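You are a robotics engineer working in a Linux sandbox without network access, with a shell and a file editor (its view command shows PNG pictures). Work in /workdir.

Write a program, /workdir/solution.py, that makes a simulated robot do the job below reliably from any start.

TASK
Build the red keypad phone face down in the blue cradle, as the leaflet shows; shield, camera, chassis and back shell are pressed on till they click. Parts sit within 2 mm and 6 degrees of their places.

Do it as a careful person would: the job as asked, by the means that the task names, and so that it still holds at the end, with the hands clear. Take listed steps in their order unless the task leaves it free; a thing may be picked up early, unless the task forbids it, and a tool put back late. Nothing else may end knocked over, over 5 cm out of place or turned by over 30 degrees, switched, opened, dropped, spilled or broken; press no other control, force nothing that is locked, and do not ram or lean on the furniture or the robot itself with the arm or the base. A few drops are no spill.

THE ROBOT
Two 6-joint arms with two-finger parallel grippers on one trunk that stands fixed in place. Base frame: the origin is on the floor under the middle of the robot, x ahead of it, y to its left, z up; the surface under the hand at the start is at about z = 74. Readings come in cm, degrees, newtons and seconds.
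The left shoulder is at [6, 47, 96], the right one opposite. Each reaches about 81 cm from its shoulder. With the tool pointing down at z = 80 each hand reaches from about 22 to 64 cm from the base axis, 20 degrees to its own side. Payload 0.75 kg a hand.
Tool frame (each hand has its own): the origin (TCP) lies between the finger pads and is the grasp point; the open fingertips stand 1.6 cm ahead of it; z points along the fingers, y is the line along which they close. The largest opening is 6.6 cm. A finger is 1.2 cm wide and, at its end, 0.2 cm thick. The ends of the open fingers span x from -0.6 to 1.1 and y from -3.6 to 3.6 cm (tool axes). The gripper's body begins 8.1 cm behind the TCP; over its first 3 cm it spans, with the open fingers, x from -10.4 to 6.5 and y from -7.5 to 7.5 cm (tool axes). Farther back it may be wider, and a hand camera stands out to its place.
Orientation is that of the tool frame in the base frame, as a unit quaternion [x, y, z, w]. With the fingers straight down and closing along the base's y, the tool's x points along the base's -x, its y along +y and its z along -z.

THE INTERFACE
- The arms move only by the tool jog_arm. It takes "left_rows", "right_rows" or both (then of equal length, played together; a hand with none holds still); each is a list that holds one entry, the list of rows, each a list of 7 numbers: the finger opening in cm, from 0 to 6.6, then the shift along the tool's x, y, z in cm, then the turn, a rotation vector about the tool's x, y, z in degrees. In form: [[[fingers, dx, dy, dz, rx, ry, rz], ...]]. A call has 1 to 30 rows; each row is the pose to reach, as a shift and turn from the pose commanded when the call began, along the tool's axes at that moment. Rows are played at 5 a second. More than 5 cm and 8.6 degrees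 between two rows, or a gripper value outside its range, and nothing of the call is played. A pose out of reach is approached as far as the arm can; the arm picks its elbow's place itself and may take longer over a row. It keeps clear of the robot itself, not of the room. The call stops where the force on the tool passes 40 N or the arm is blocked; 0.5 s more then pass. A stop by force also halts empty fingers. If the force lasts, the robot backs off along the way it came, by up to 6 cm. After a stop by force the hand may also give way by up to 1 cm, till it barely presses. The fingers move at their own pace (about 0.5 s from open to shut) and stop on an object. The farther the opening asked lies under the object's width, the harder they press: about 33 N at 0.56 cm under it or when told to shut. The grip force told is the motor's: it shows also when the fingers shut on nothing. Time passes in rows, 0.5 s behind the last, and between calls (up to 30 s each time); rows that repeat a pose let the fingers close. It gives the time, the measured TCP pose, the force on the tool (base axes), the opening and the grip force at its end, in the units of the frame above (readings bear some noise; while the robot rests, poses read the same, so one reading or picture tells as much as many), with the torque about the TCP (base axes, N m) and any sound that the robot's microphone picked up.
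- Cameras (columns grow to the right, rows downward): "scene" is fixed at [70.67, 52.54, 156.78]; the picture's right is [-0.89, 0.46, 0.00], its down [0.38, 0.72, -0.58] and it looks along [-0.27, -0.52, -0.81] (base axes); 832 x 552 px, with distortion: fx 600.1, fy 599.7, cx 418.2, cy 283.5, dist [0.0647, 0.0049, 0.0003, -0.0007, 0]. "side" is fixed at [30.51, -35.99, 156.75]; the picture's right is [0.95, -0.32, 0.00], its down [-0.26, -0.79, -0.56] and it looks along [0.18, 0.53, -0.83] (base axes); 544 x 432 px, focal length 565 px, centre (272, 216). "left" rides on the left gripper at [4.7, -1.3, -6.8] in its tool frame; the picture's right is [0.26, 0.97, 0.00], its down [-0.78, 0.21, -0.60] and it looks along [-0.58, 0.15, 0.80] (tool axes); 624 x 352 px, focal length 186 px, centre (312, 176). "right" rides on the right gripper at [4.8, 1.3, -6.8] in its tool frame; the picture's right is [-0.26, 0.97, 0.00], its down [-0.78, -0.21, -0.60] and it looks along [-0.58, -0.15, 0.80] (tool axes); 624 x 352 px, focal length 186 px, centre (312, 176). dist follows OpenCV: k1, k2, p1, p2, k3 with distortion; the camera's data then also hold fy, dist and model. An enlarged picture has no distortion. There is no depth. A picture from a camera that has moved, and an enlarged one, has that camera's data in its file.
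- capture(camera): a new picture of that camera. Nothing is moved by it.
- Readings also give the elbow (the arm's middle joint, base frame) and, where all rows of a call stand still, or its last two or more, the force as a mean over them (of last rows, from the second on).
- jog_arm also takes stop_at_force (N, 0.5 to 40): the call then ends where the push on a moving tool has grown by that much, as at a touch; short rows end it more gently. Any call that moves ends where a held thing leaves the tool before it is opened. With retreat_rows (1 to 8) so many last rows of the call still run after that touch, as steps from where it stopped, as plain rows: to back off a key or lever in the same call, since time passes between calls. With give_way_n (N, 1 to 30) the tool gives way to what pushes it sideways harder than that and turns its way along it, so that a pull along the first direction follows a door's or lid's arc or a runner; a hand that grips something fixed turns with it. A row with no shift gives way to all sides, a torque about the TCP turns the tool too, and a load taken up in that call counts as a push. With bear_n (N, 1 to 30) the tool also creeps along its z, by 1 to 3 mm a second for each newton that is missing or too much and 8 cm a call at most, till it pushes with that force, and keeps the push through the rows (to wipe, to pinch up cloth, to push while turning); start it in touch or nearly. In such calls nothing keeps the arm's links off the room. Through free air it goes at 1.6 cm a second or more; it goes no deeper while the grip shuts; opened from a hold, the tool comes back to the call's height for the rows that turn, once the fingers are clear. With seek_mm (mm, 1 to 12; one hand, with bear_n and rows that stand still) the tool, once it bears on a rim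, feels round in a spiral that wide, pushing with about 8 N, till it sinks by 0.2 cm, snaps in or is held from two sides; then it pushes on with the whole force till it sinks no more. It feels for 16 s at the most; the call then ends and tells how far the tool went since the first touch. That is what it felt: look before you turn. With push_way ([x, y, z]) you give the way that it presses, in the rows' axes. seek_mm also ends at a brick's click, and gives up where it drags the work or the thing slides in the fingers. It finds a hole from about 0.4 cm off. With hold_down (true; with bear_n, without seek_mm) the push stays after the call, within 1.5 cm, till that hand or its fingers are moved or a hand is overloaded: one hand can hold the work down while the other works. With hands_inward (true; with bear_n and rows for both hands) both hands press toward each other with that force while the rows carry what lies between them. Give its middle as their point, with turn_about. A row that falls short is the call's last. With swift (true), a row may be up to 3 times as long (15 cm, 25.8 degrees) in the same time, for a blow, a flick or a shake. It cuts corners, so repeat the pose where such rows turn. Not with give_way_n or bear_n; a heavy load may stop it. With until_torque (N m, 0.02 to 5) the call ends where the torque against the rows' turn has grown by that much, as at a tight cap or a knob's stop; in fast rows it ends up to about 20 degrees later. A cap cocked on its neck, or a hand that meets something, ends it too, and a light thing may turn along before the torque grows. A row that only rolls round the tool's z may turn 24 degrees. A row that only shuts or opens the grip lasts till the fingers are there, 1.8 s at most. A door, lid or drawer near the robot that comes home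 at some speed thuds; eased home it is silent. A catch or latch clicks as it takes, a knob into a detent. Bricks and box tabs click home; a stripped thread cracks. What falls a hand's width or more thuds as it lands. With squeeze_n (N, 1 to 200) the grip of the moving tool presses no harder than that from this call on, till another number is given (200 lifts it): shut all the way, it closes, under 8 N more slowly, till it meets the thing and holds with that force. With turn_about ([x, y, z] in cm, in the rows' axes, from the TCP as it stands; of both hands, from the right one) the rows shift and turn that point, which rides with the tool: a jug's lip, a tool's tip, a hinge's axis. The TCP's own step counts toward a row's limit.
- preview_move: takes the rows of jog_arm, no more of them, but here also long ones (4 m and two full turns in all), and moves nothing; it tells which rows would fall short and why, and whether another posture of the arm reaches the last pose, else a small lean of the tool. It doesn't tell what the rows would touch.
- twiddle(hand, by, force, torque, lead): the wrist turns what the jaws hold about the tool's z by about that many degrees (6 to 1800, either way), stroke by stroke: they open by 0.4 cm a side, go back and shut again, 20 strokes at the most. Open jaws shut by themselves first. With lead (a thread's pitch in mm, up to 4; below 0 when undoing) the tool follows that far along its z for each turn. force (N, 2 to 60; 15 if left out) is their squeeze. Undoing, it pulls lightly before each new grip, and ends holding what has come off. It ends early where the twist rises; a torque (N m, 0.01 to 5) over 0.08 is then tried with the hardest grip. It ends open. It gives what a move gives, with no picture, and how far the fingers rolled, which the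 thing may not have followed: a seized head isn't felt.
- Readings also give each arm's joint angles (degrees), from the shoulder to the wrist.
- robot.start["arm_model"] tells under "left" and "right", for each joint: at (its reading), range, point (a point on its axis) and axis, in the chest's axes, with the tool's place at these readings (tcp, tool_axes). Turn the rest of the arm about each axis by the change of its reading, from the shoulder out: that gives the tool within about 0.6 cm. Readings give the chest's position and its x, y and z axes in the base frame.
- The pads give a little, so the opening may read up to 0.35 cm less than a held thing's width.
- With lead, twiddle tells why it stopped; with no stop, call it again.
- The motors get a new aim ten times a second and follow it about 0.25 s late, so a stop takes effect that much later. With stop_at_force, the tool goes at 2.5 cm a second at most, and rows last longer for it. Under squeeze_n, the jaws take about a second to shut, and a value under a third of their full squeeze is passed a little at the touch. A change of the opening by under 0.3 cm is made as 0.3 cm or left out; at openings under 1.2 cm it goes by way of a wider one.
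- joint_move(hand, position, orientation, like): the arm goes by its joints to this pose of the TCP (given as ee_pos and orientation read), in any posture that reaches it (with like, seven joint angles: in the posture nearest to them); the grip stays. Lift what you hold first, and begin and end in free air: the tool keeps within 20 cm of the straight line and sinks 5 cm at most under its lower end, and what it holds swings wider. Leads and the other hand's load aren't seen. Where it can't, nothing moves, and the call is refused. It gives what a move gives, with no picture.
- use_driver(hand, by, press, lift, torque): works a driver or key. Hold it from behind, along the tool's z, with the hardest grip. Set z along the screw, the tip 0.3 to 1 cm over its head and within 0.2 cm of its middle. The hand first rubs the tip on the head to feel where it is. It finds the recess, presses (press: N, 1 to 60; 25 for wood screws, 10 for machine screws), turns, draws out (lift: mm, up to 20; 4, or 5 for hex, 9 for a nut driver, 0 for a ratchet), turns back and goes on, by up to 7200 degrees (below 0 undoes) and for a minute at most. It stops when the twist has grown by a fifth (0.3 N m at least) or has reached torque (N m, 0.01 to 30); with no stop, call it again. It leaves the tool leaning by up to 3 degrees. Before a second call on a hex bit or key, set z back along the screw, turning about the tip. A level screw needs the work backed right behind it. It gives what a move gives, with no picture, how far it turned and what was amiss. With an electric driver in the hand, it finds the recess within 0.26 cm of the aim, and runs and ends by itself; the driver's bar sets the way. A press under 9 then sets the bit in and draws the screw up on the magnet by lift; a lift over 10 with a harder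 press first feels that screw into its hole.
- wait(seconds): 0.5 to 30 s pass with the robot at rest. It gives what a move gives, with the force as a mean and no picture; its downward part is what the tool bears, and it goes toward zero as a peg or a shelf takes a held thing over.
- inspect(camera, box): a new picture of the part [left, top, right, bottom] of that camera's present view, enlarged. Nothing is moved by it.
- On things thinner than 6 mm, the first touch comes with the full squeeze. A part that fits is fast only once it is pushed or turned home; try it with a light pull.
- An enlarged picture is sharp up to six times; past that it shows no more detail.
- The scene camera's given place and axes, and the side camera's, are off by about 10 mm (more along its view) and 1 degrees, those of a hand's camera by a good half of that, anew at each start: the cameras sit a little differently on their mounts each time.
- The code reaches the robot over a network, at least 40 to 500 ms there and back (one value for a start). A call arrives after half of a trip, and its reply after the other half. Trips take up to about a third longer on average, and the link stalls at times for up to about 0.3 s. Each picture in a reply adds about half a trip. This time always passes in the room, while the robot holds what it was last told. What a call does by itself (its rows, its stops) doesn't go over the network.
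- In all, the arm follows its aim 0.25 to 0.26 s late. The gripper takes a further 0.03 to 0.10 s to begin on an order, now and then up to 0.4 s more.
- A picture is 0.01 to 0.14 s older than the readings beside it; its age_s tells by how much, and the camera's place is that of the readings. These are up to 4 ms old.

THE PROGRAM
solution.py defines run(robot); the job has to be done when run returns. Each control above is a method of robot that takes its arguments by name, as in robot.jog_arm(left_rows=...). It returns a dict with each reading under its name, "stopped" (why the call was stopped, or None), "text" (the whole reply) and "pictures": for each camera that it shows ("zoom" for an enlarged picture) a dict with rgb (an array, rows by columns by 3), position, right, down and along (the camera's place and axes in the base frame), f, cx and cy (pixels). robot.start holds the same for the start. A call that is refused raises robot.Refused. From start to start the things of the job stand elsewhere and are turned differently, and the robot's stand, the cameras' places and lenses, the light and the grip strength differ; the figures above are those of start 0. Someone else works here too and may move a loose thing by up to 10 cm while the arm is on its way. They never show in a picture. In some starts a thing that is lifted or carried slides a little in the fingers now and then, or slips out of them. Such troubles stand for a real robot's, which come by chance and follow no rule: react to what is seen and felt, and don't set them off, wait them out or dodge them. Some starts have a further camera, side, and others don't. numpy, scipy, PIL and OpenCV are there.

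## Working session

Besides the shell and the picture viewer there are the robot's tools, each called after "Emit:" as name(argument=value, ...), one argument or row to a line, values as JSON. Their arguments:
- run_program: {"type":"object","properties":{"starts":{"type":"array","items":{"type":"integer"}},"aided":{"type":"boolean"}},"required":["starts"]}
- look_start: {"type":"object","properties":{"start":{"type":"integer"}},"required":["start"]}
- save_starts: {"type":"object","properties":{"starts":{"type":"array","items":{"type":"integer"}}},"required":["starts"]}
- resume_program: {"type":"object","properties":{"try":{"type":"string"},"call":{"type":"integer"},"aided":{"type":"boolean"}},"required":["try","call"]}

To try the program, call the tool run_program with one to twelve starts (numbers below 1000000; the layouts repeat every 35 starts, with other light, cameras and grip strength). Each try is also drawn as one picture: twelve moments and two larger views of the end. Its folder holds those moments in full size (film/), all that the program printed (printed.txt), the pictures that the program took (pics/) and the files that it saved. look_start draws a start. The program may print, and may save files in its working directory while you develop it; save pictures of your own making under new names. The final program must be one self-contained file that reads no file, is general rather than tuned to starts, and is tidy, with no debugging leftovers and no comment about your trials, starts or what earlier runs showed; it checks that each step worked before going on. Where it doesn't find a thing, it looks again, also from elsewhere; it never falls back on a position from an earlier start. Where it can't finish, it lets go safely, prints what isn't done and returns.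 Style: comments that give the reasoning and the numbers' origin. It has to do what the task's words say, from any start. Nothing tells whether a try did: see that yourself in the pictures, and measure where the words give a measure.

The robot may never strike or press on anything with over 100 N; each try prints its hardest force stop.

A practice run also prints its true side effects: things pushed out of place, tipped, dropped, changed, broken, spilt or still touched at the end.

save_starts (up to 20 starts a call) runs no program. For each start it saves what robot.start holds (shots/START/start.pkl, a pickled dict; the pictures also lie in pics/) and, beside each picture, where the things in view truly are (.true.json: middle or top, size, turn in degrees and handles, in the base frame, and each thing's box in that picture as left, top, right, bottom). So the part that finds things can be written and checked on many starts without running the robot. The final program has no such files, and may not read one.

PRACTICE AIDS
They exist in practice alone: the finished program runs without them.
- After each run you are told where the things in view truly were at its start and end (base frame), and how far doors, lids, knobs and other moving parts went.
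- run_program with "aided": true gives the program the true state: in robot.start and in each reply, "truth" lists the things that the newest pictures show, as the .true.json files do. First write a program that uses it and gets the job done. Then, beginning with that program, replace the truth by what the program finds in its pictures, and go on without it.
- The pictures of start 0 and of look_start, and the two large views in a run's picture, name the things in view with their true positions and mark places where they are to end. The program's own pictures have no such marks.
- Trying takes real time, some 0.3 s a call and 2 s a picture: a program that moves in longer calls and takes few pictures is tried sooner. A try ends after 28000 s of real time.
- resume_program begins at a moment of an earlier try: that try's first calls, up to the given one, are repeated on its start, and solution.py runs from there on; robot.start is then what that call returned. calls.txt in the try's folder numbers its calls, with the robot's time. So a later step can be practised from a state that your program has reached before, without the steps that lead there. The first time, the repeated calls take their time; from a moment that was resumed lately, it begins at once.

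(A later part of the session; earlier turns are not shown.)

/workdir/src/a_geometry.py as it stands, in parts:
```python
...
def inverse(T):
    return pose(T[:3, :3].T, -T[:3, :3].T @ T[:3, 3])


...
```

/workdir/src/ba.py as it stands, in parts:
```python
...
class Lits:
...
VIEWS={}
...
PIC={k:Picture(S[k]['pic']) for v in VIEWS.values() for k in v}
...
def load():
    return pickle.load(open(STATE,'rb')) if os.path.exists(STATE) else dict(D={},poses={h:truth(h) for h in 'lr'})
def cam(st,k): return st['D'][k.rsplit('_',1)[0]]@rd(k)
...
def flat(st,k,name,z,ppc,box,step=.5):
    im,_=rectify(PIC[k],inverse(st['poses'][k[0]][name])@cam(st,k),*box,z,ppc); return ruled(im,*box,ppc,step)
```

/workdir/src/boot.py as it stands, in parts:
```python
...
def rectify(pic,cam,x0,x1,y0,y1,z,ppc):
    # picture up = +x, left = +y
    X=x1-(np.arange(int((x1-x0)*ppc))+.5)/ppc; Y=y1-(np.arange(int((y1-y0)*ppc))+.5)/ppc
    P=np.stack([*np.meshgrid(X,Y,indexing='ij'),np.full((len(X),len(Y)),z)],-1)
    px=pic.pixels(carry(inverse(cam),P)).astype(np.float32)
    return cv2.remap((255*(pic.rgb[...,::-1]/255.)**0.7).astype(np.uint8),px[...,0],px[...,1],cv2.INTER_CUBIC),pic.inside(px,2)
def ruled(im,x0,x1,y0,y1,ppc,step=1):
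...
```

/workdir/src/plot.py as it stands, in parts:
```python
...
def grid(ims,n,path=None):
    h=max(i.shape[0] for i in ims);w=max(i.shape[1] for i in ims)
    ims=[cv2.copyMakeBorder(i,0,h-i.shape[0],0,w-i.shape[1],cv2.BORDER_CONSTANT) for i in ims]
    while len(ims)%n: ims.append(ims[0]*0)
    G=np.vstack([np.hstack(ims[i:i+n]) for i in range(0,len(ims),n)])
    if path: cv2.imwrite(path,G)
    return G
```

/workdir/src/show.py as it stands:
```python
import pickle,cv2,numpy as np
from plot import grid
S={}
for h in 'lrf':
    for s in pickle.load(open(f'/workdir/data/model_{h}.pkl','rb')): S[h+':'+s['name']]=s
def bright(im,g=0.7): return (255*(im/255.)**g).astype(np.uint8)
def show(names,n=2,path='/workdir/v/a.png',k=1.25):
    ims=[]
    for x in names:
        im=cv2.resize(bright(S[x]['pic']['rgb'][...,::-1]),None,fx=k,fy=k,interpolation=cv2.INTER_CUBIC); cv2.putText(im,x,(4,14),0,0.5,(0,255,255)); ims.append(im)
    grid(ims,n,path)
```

View /workdir/v/a.png

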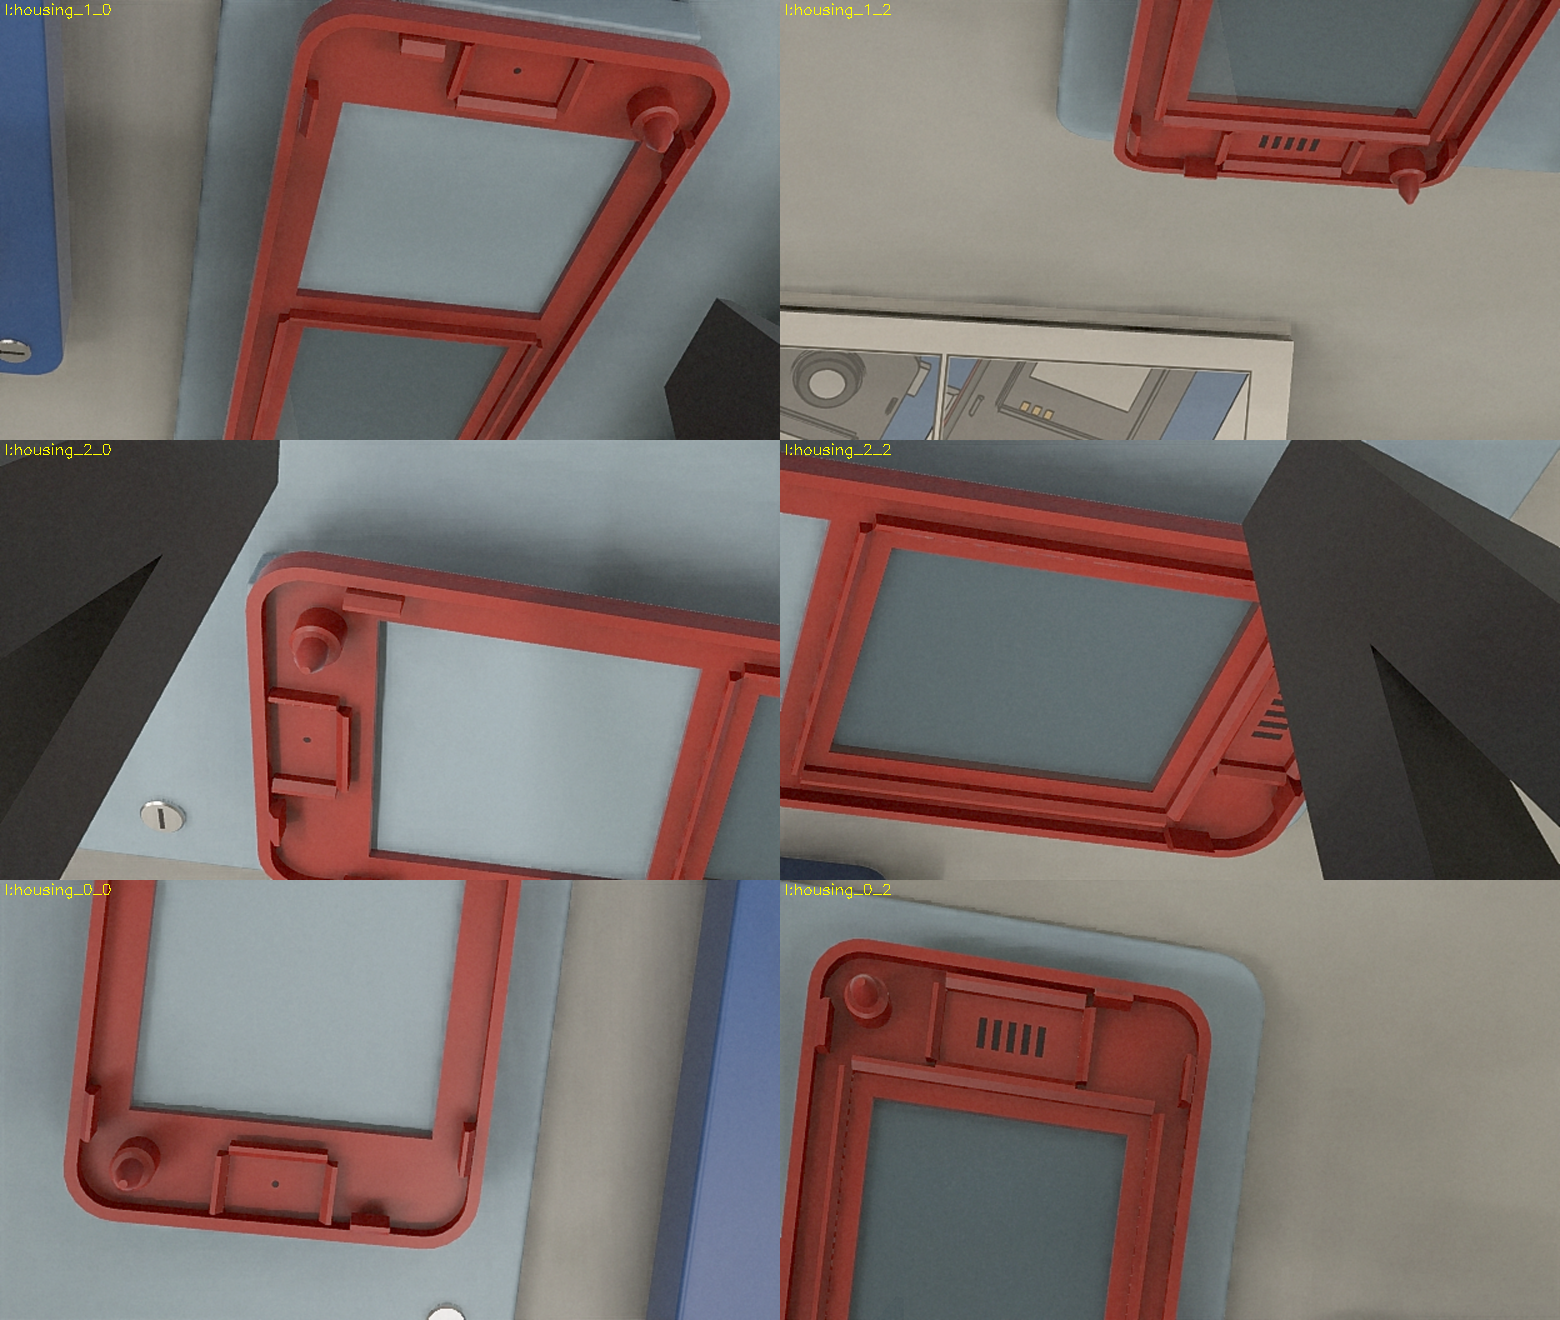

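View /workdir/v/leaf_a.png

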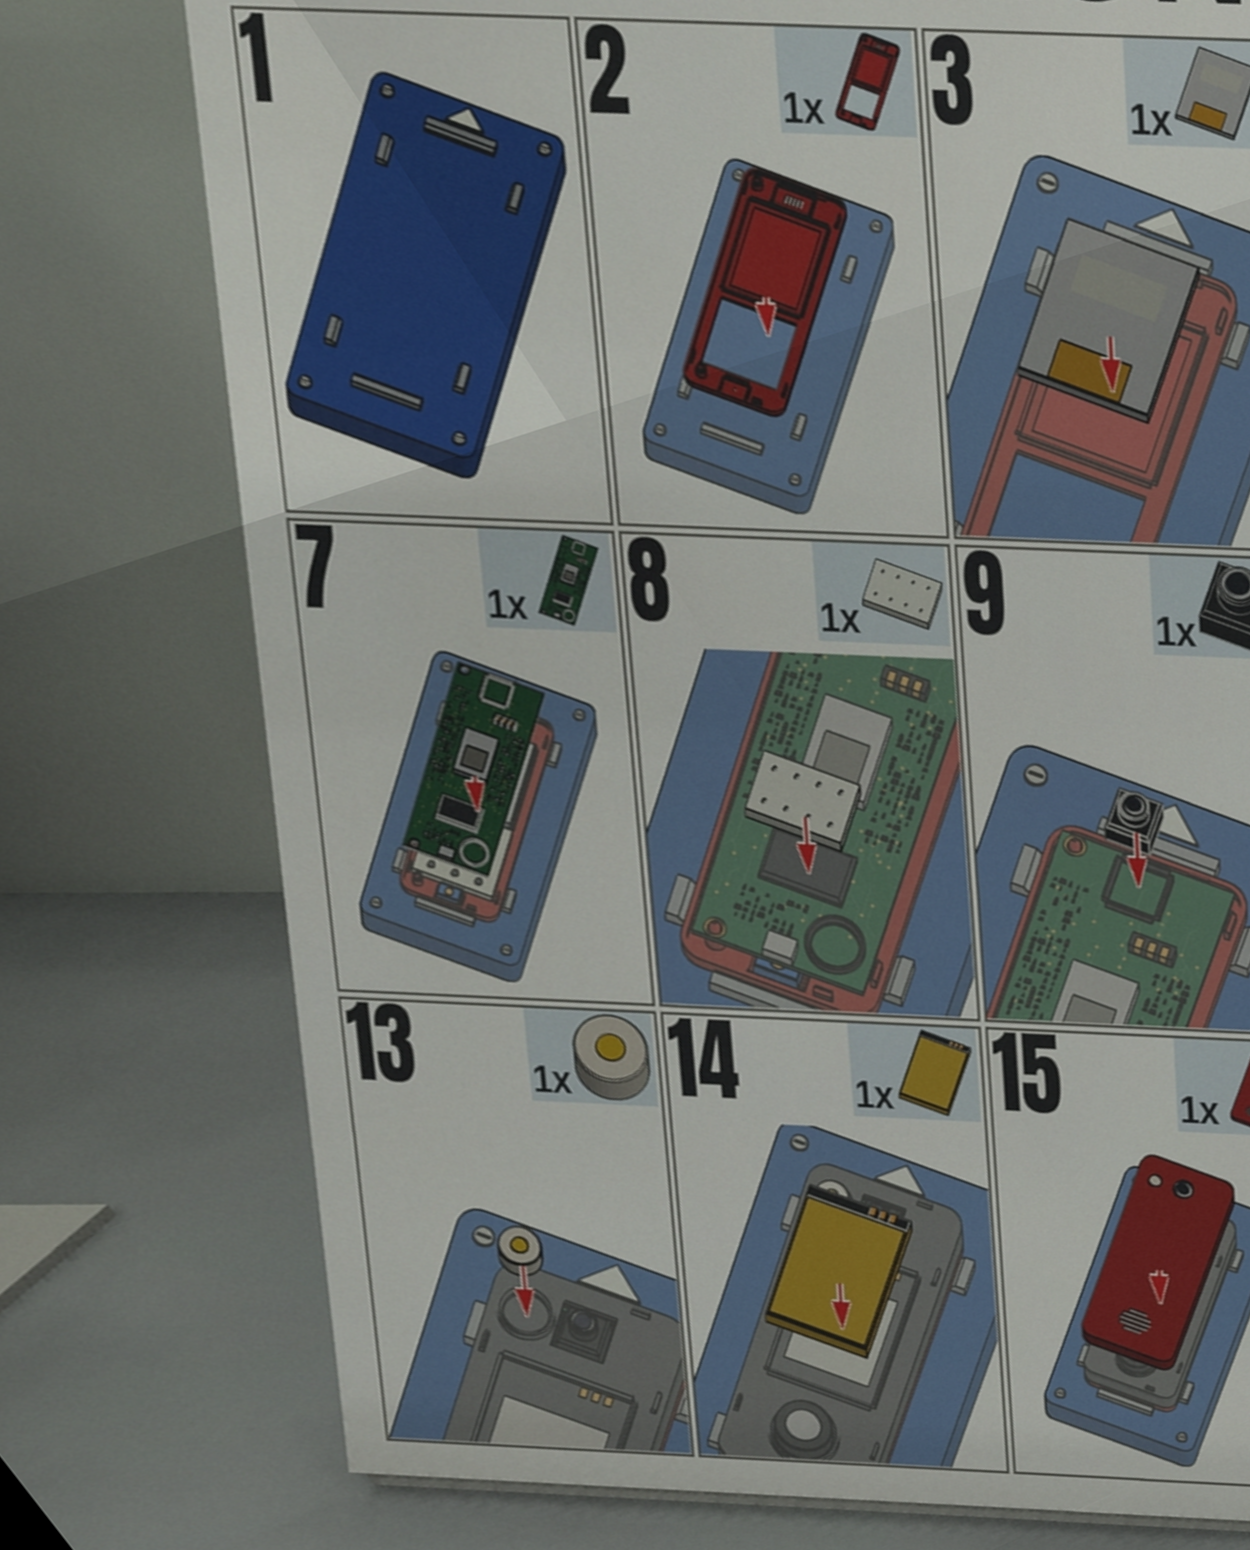

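```bash
cd /workdir/src && cat > /tmp/t7.py <<'E'
import sys; sys.path.insert(0,'/workdir/src')
from ba import *
lit=Lits(); st=load()
def multi(v,name,z,ppc,box):
    acc=None
    for k in sorted(VIEWS[v],key=lambda k:PIC[k].f):
        im,m=rectify(PIC[k],inverse(st['poses'][k[0]][name])@cam(st,k),*box,z,ppc)
        if acc is None: acc=im
        else: acc[m]=im[m]
    return ruled(acc,*box,ppc,.5)
ims=[multi(v,n,z,88,(-6.5,6.5,-3,3)) for v,n,z in [('r:board_0','board',.1),('l:chassis_0','chassis',.92),('r:shell_0','shell',.75)]]
cv2.imwrite('/workdir/v/a.png',np.hstack(ims))
from show import show
show(['r:board_1_0','r:board_2_0','r:board_2_1','r:board_2_2','l:chassis_1_0','l:chassis_1_all','l:chassis_2_0','l:chassis_2_2'],path='/workdir/v/b.png')
E
python /tmp/t7.py
```

```text
(no output)
```

View /workdir/v/a.png

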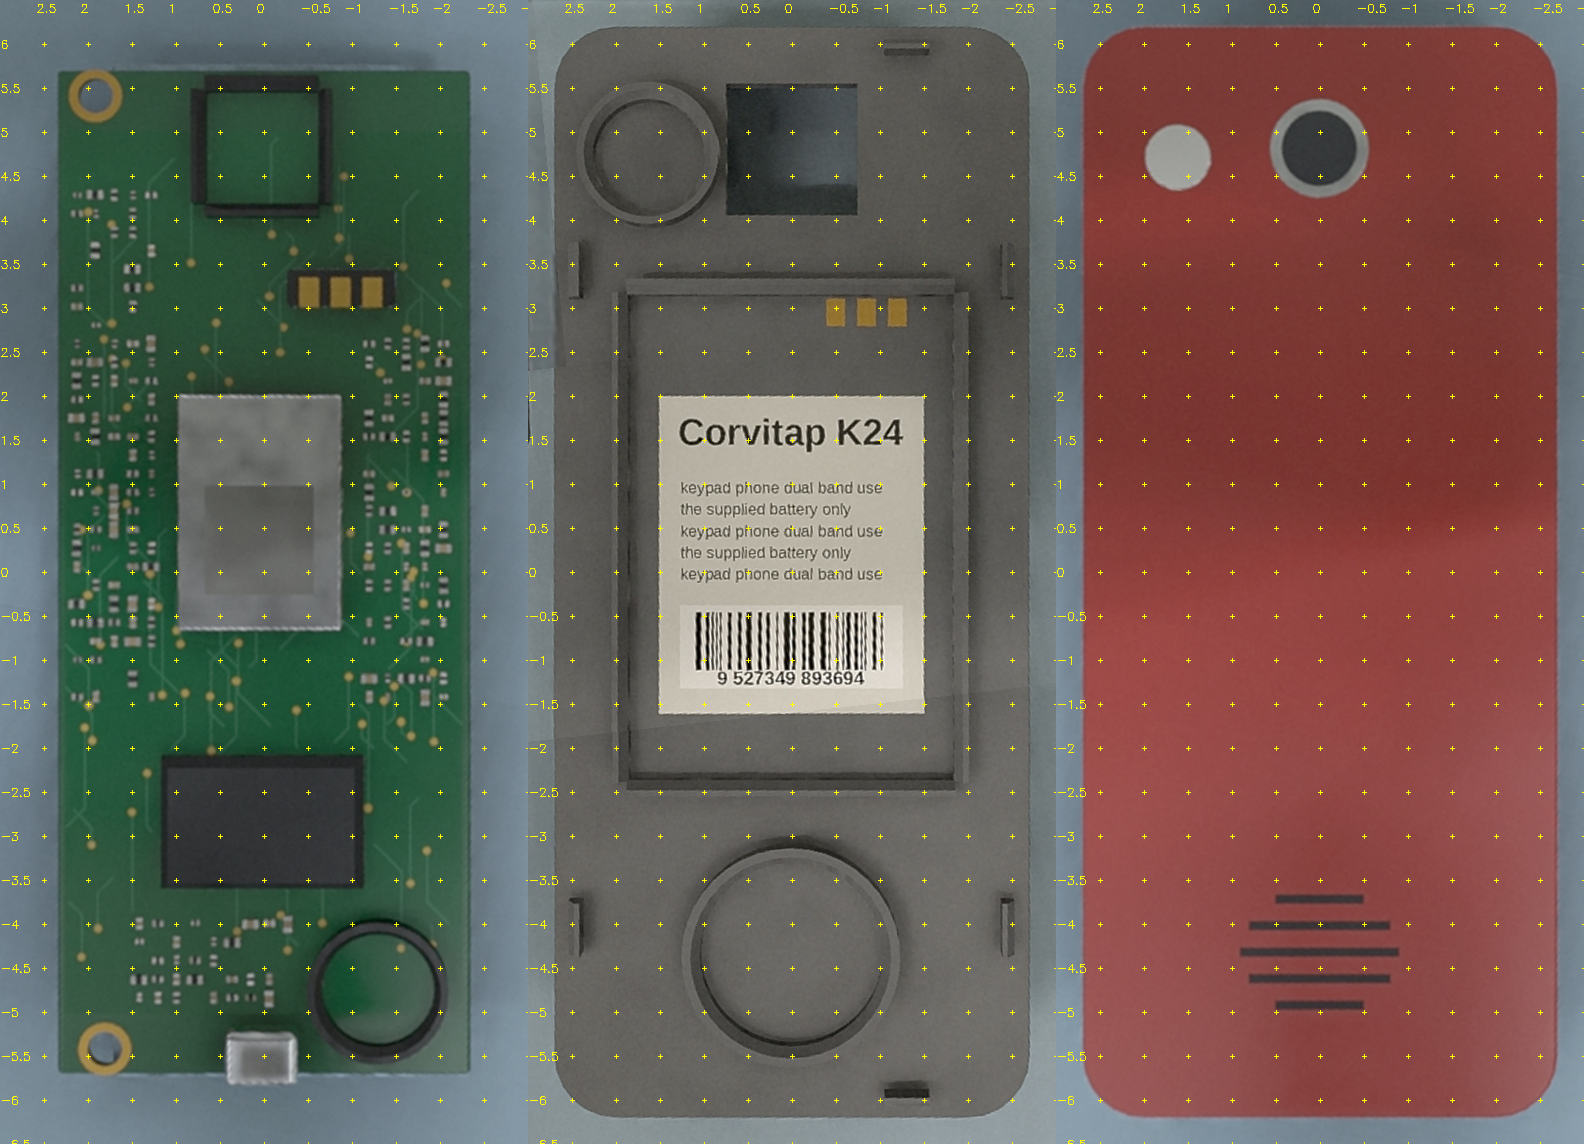

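View /workdir/v/b.png

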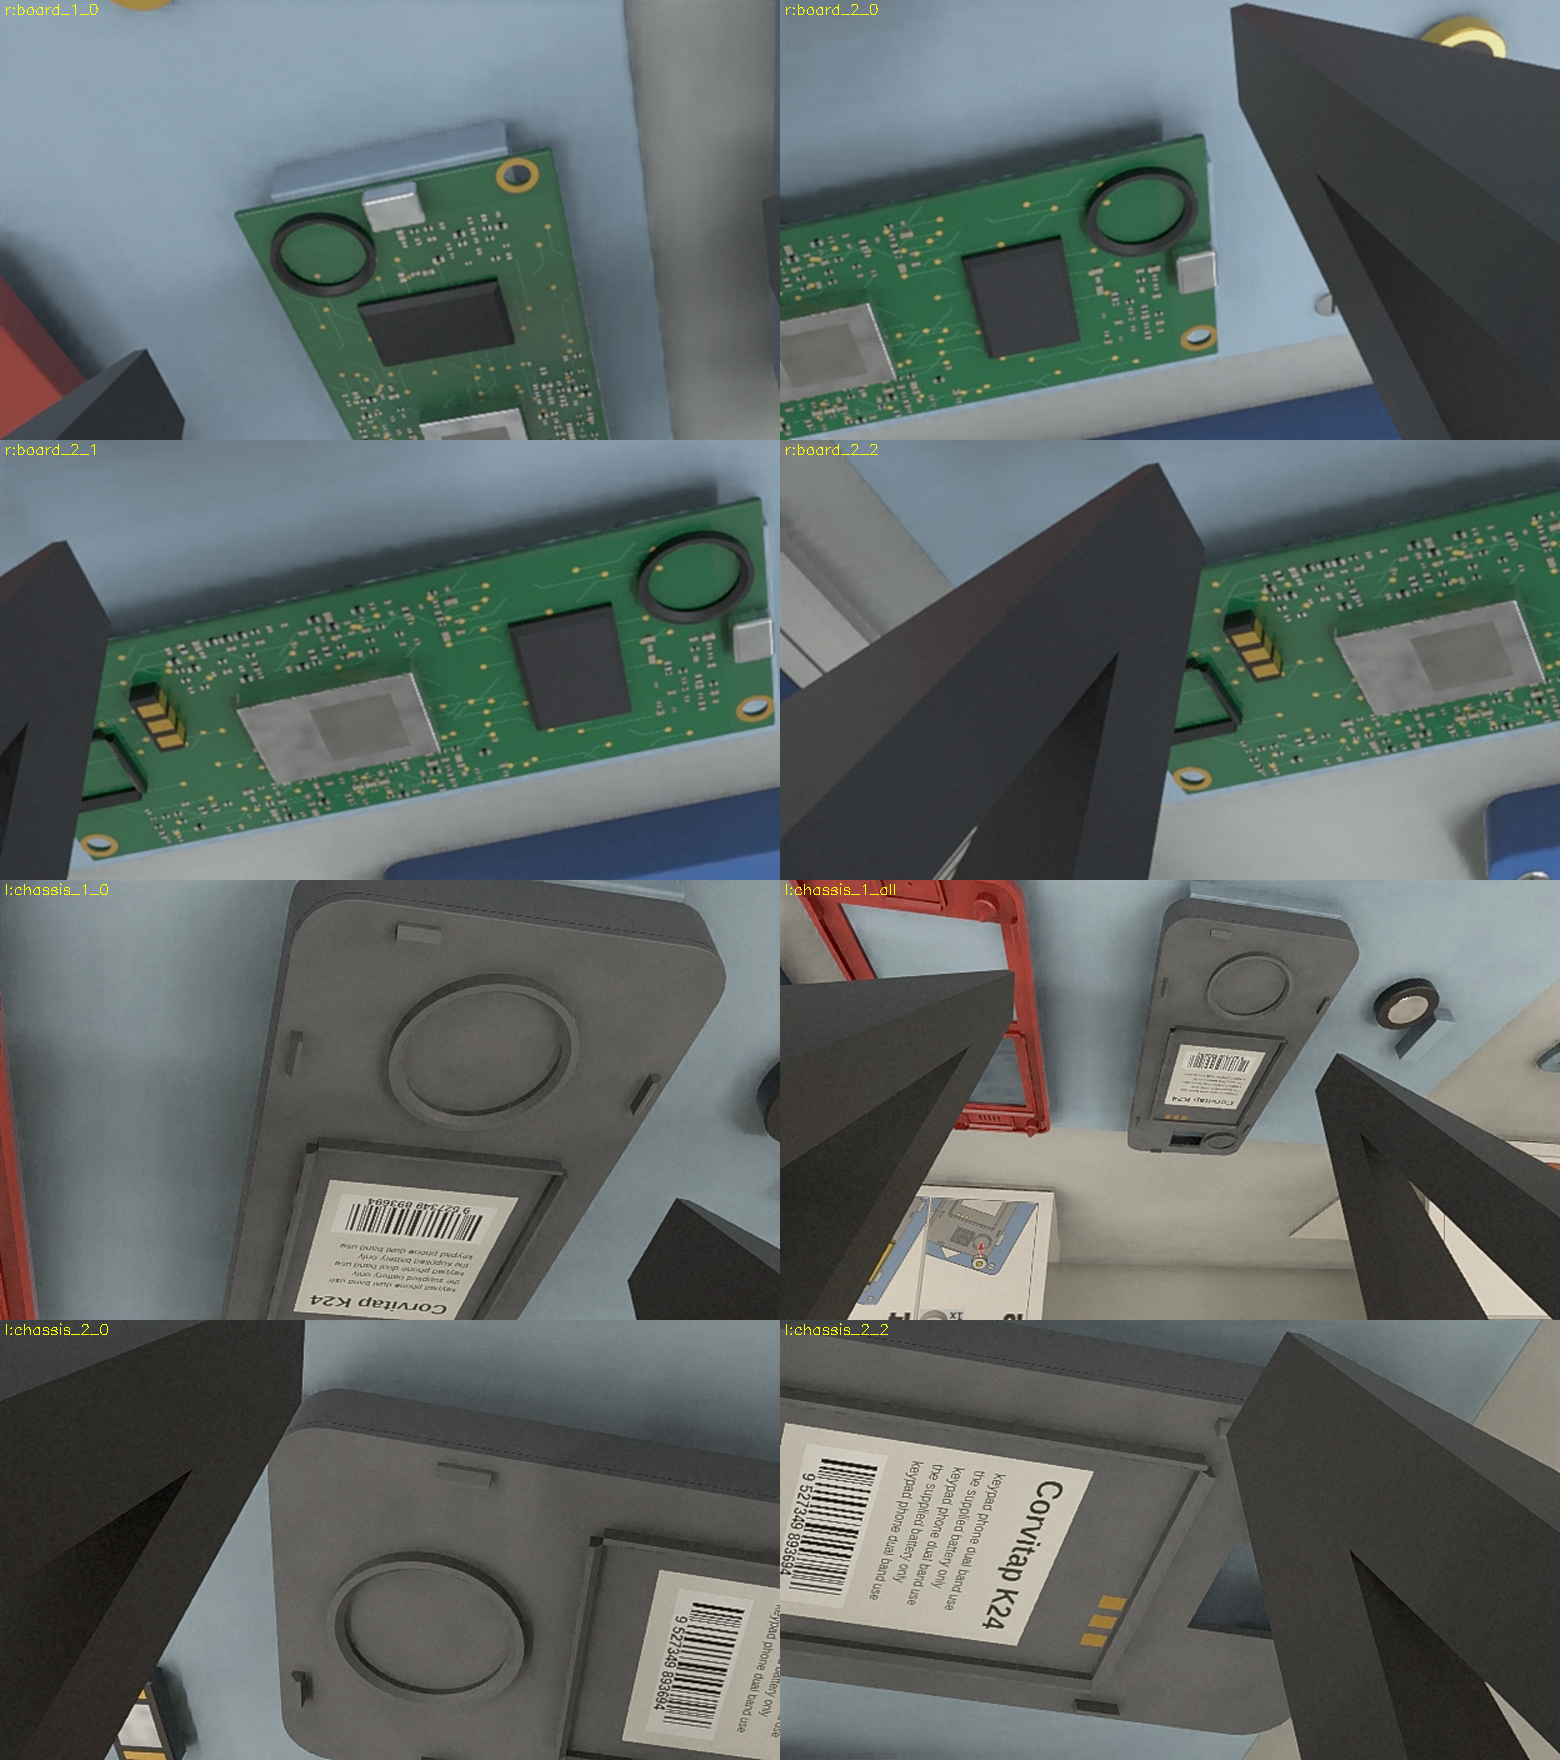

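```bash
cd /workdir/src && cat > /tmp/t8.py <<'E'
import sys; sys.path.insert(0,'/workdir/src')
from ba import *
lit=Lits(); st=load()
ims=[]
for v,n,z in [('l:ear','earpiece',.4),('r:mic','microphone',.4),('r:shield','shield',.4),('r:camera','camera',.6),('r:buzzer','buzzer',.4),('l:speaker','loudspeaker',.5),('l:lamp','lamp',.55)]:
    row=[]
    for j in range(3):
        k=f'{v}_{j}_1'; im=flat(st,k,n,z,70,(-1.6,1.6,-1.6,1.6)); row.append(im)
    ims.append(np.vstack(row))
top=np.hstack(ims)
ims=[]
for v,n,z in [('l:display','display',.4),('l:keypad','keypad',.55),('r:battery','battery',.52)]:
    ims.append(np.vstack([flat(st,f'{v}_0_1',n,z,87,(-3,3,-3,3)),np.hstack([flat(st,f'{v}_{j}_1',n,z,43.5,(-3,3,-3,3),1) for j in (1,2)])]))
b=np.hstack(ims); cv2.imwrite('/workdir/v/a.png',np.vstack([top[:,:b.shape[1]],b]))
E
python /tmp/t8.py
```

```text
(no output)
```

View /workdir/v/a.png

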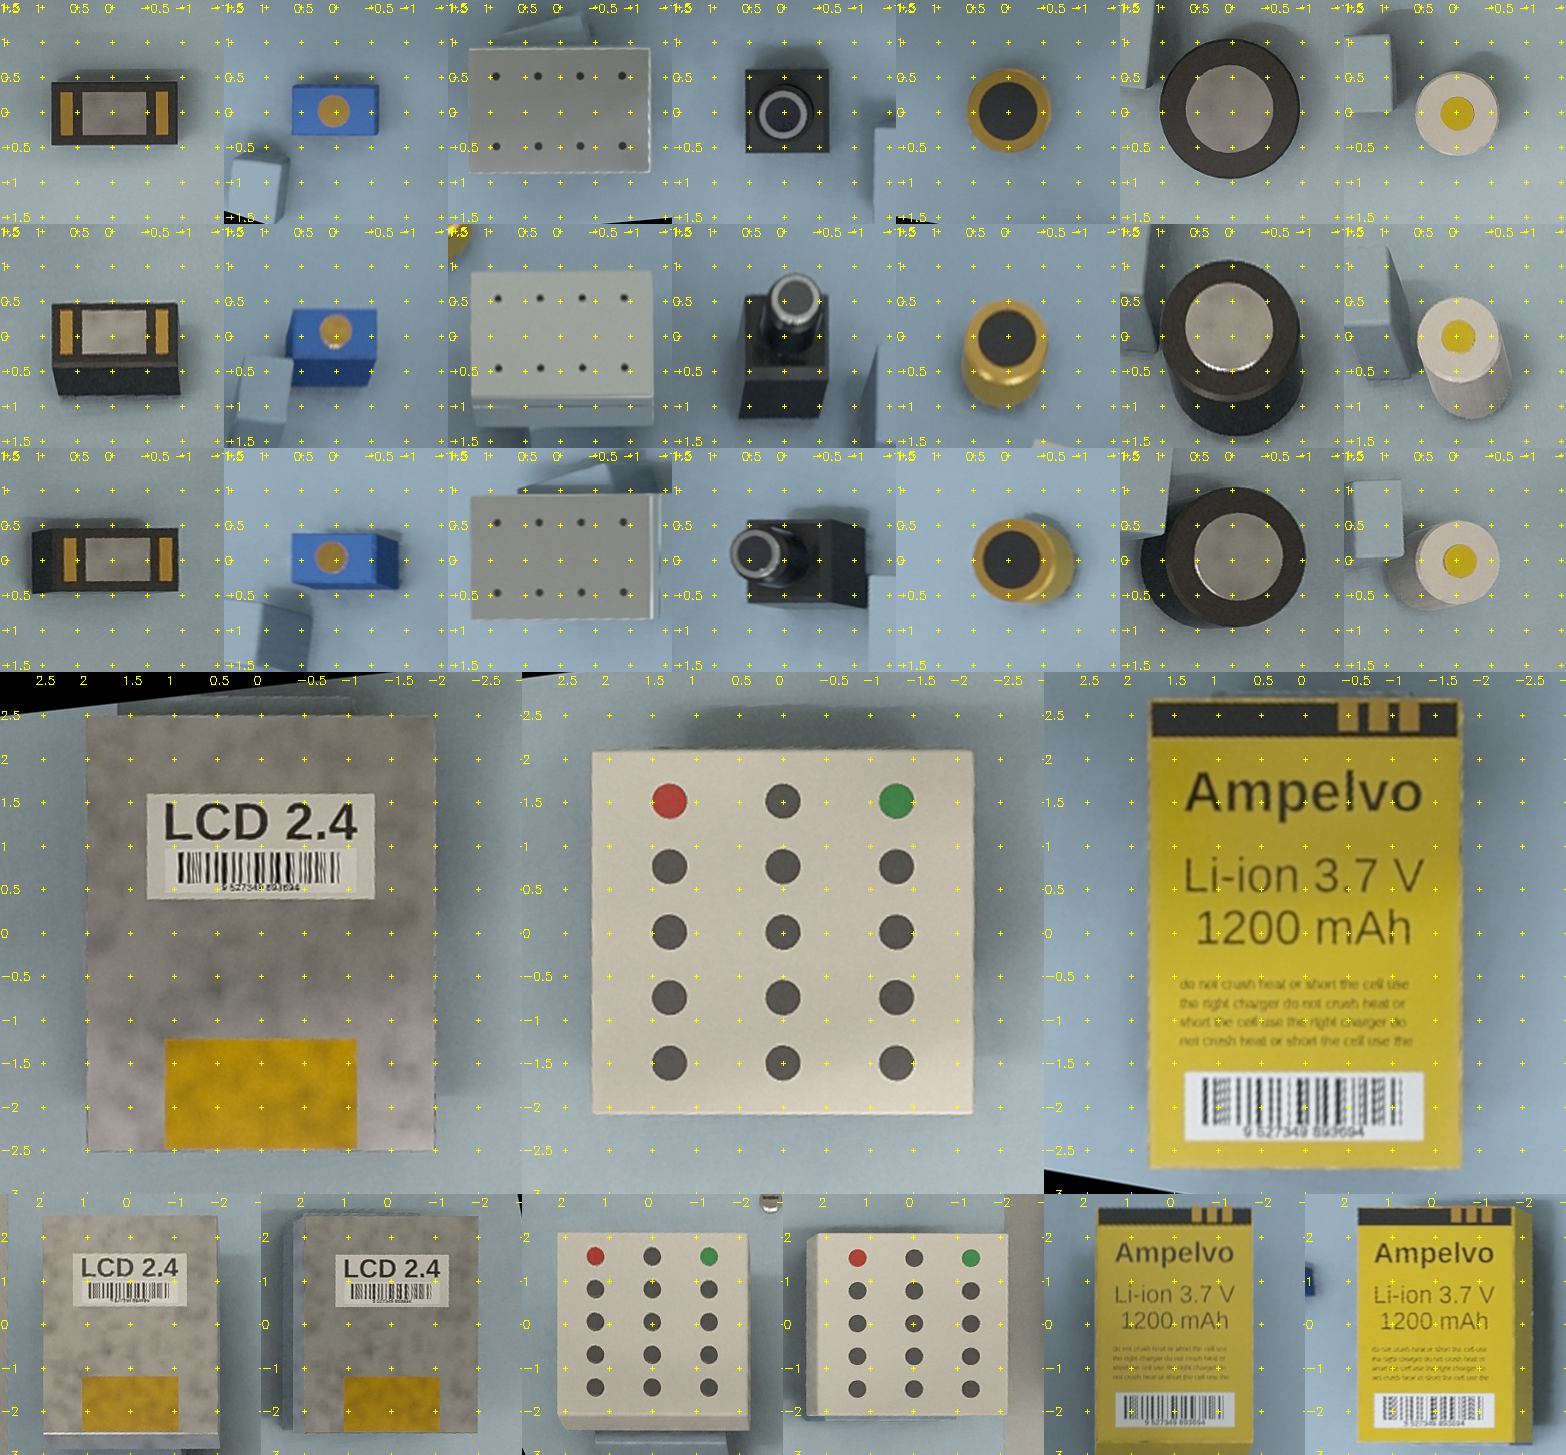

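```bash
cd /workdir/src && cat > /tmp/t9.py <<'E'
import sys; sys.path.insert(0,'/workdir/src')
from ba import *
lit=Lits(); st=load()
ims=[]
for ks,box in [(['l:lamp_0_full','l:lamp_0_1'],(-8,-4,15,22)),(['l:speaker_0_full','l:speaker_0_1'],(2.5,6.5,23,30)),(['r:buzzer_0_full','r:buzzer_0_1'],(-8,-4,-13,-6)),(['r:mic_0_full','r:mic_0_1'],(-8,-4,-21,-14)),(['r:camera_0_full','r:camera_0_1'],(2.5,6.5,-29,-22)),(['r:shield_2_full','r:shield_2_1'],(-8,-4,-17,-10))]:
    acc=None
    for k in ks:
        im,m=rectify(PIC[k],cam(st,k),*box,1.1,74)
        if acc is None: acc=im
        else: acc[m]=im[m]
    ims.append(ruled(acc,*box,74,.5))
grid(ims,3,'/workdir/v/a.png')
from show import show
show(['l:keypad_1_1','l:keypad_2_1','l:display_2_1','r:battery_2_1','r:shield_1_1','r:shell_1_0'],n=3,k=.83,path='/workdir/v/b.png')
cv2.imwrite('/workdir/v/a.png',np.vstack([cv2.imread('/workdir/v/a.png')[:,:1554],cv2.imread('/workdir/v/b.png')[:,:1554]]))
E
python /tmp/t9.py
```

```text
(no output)
```

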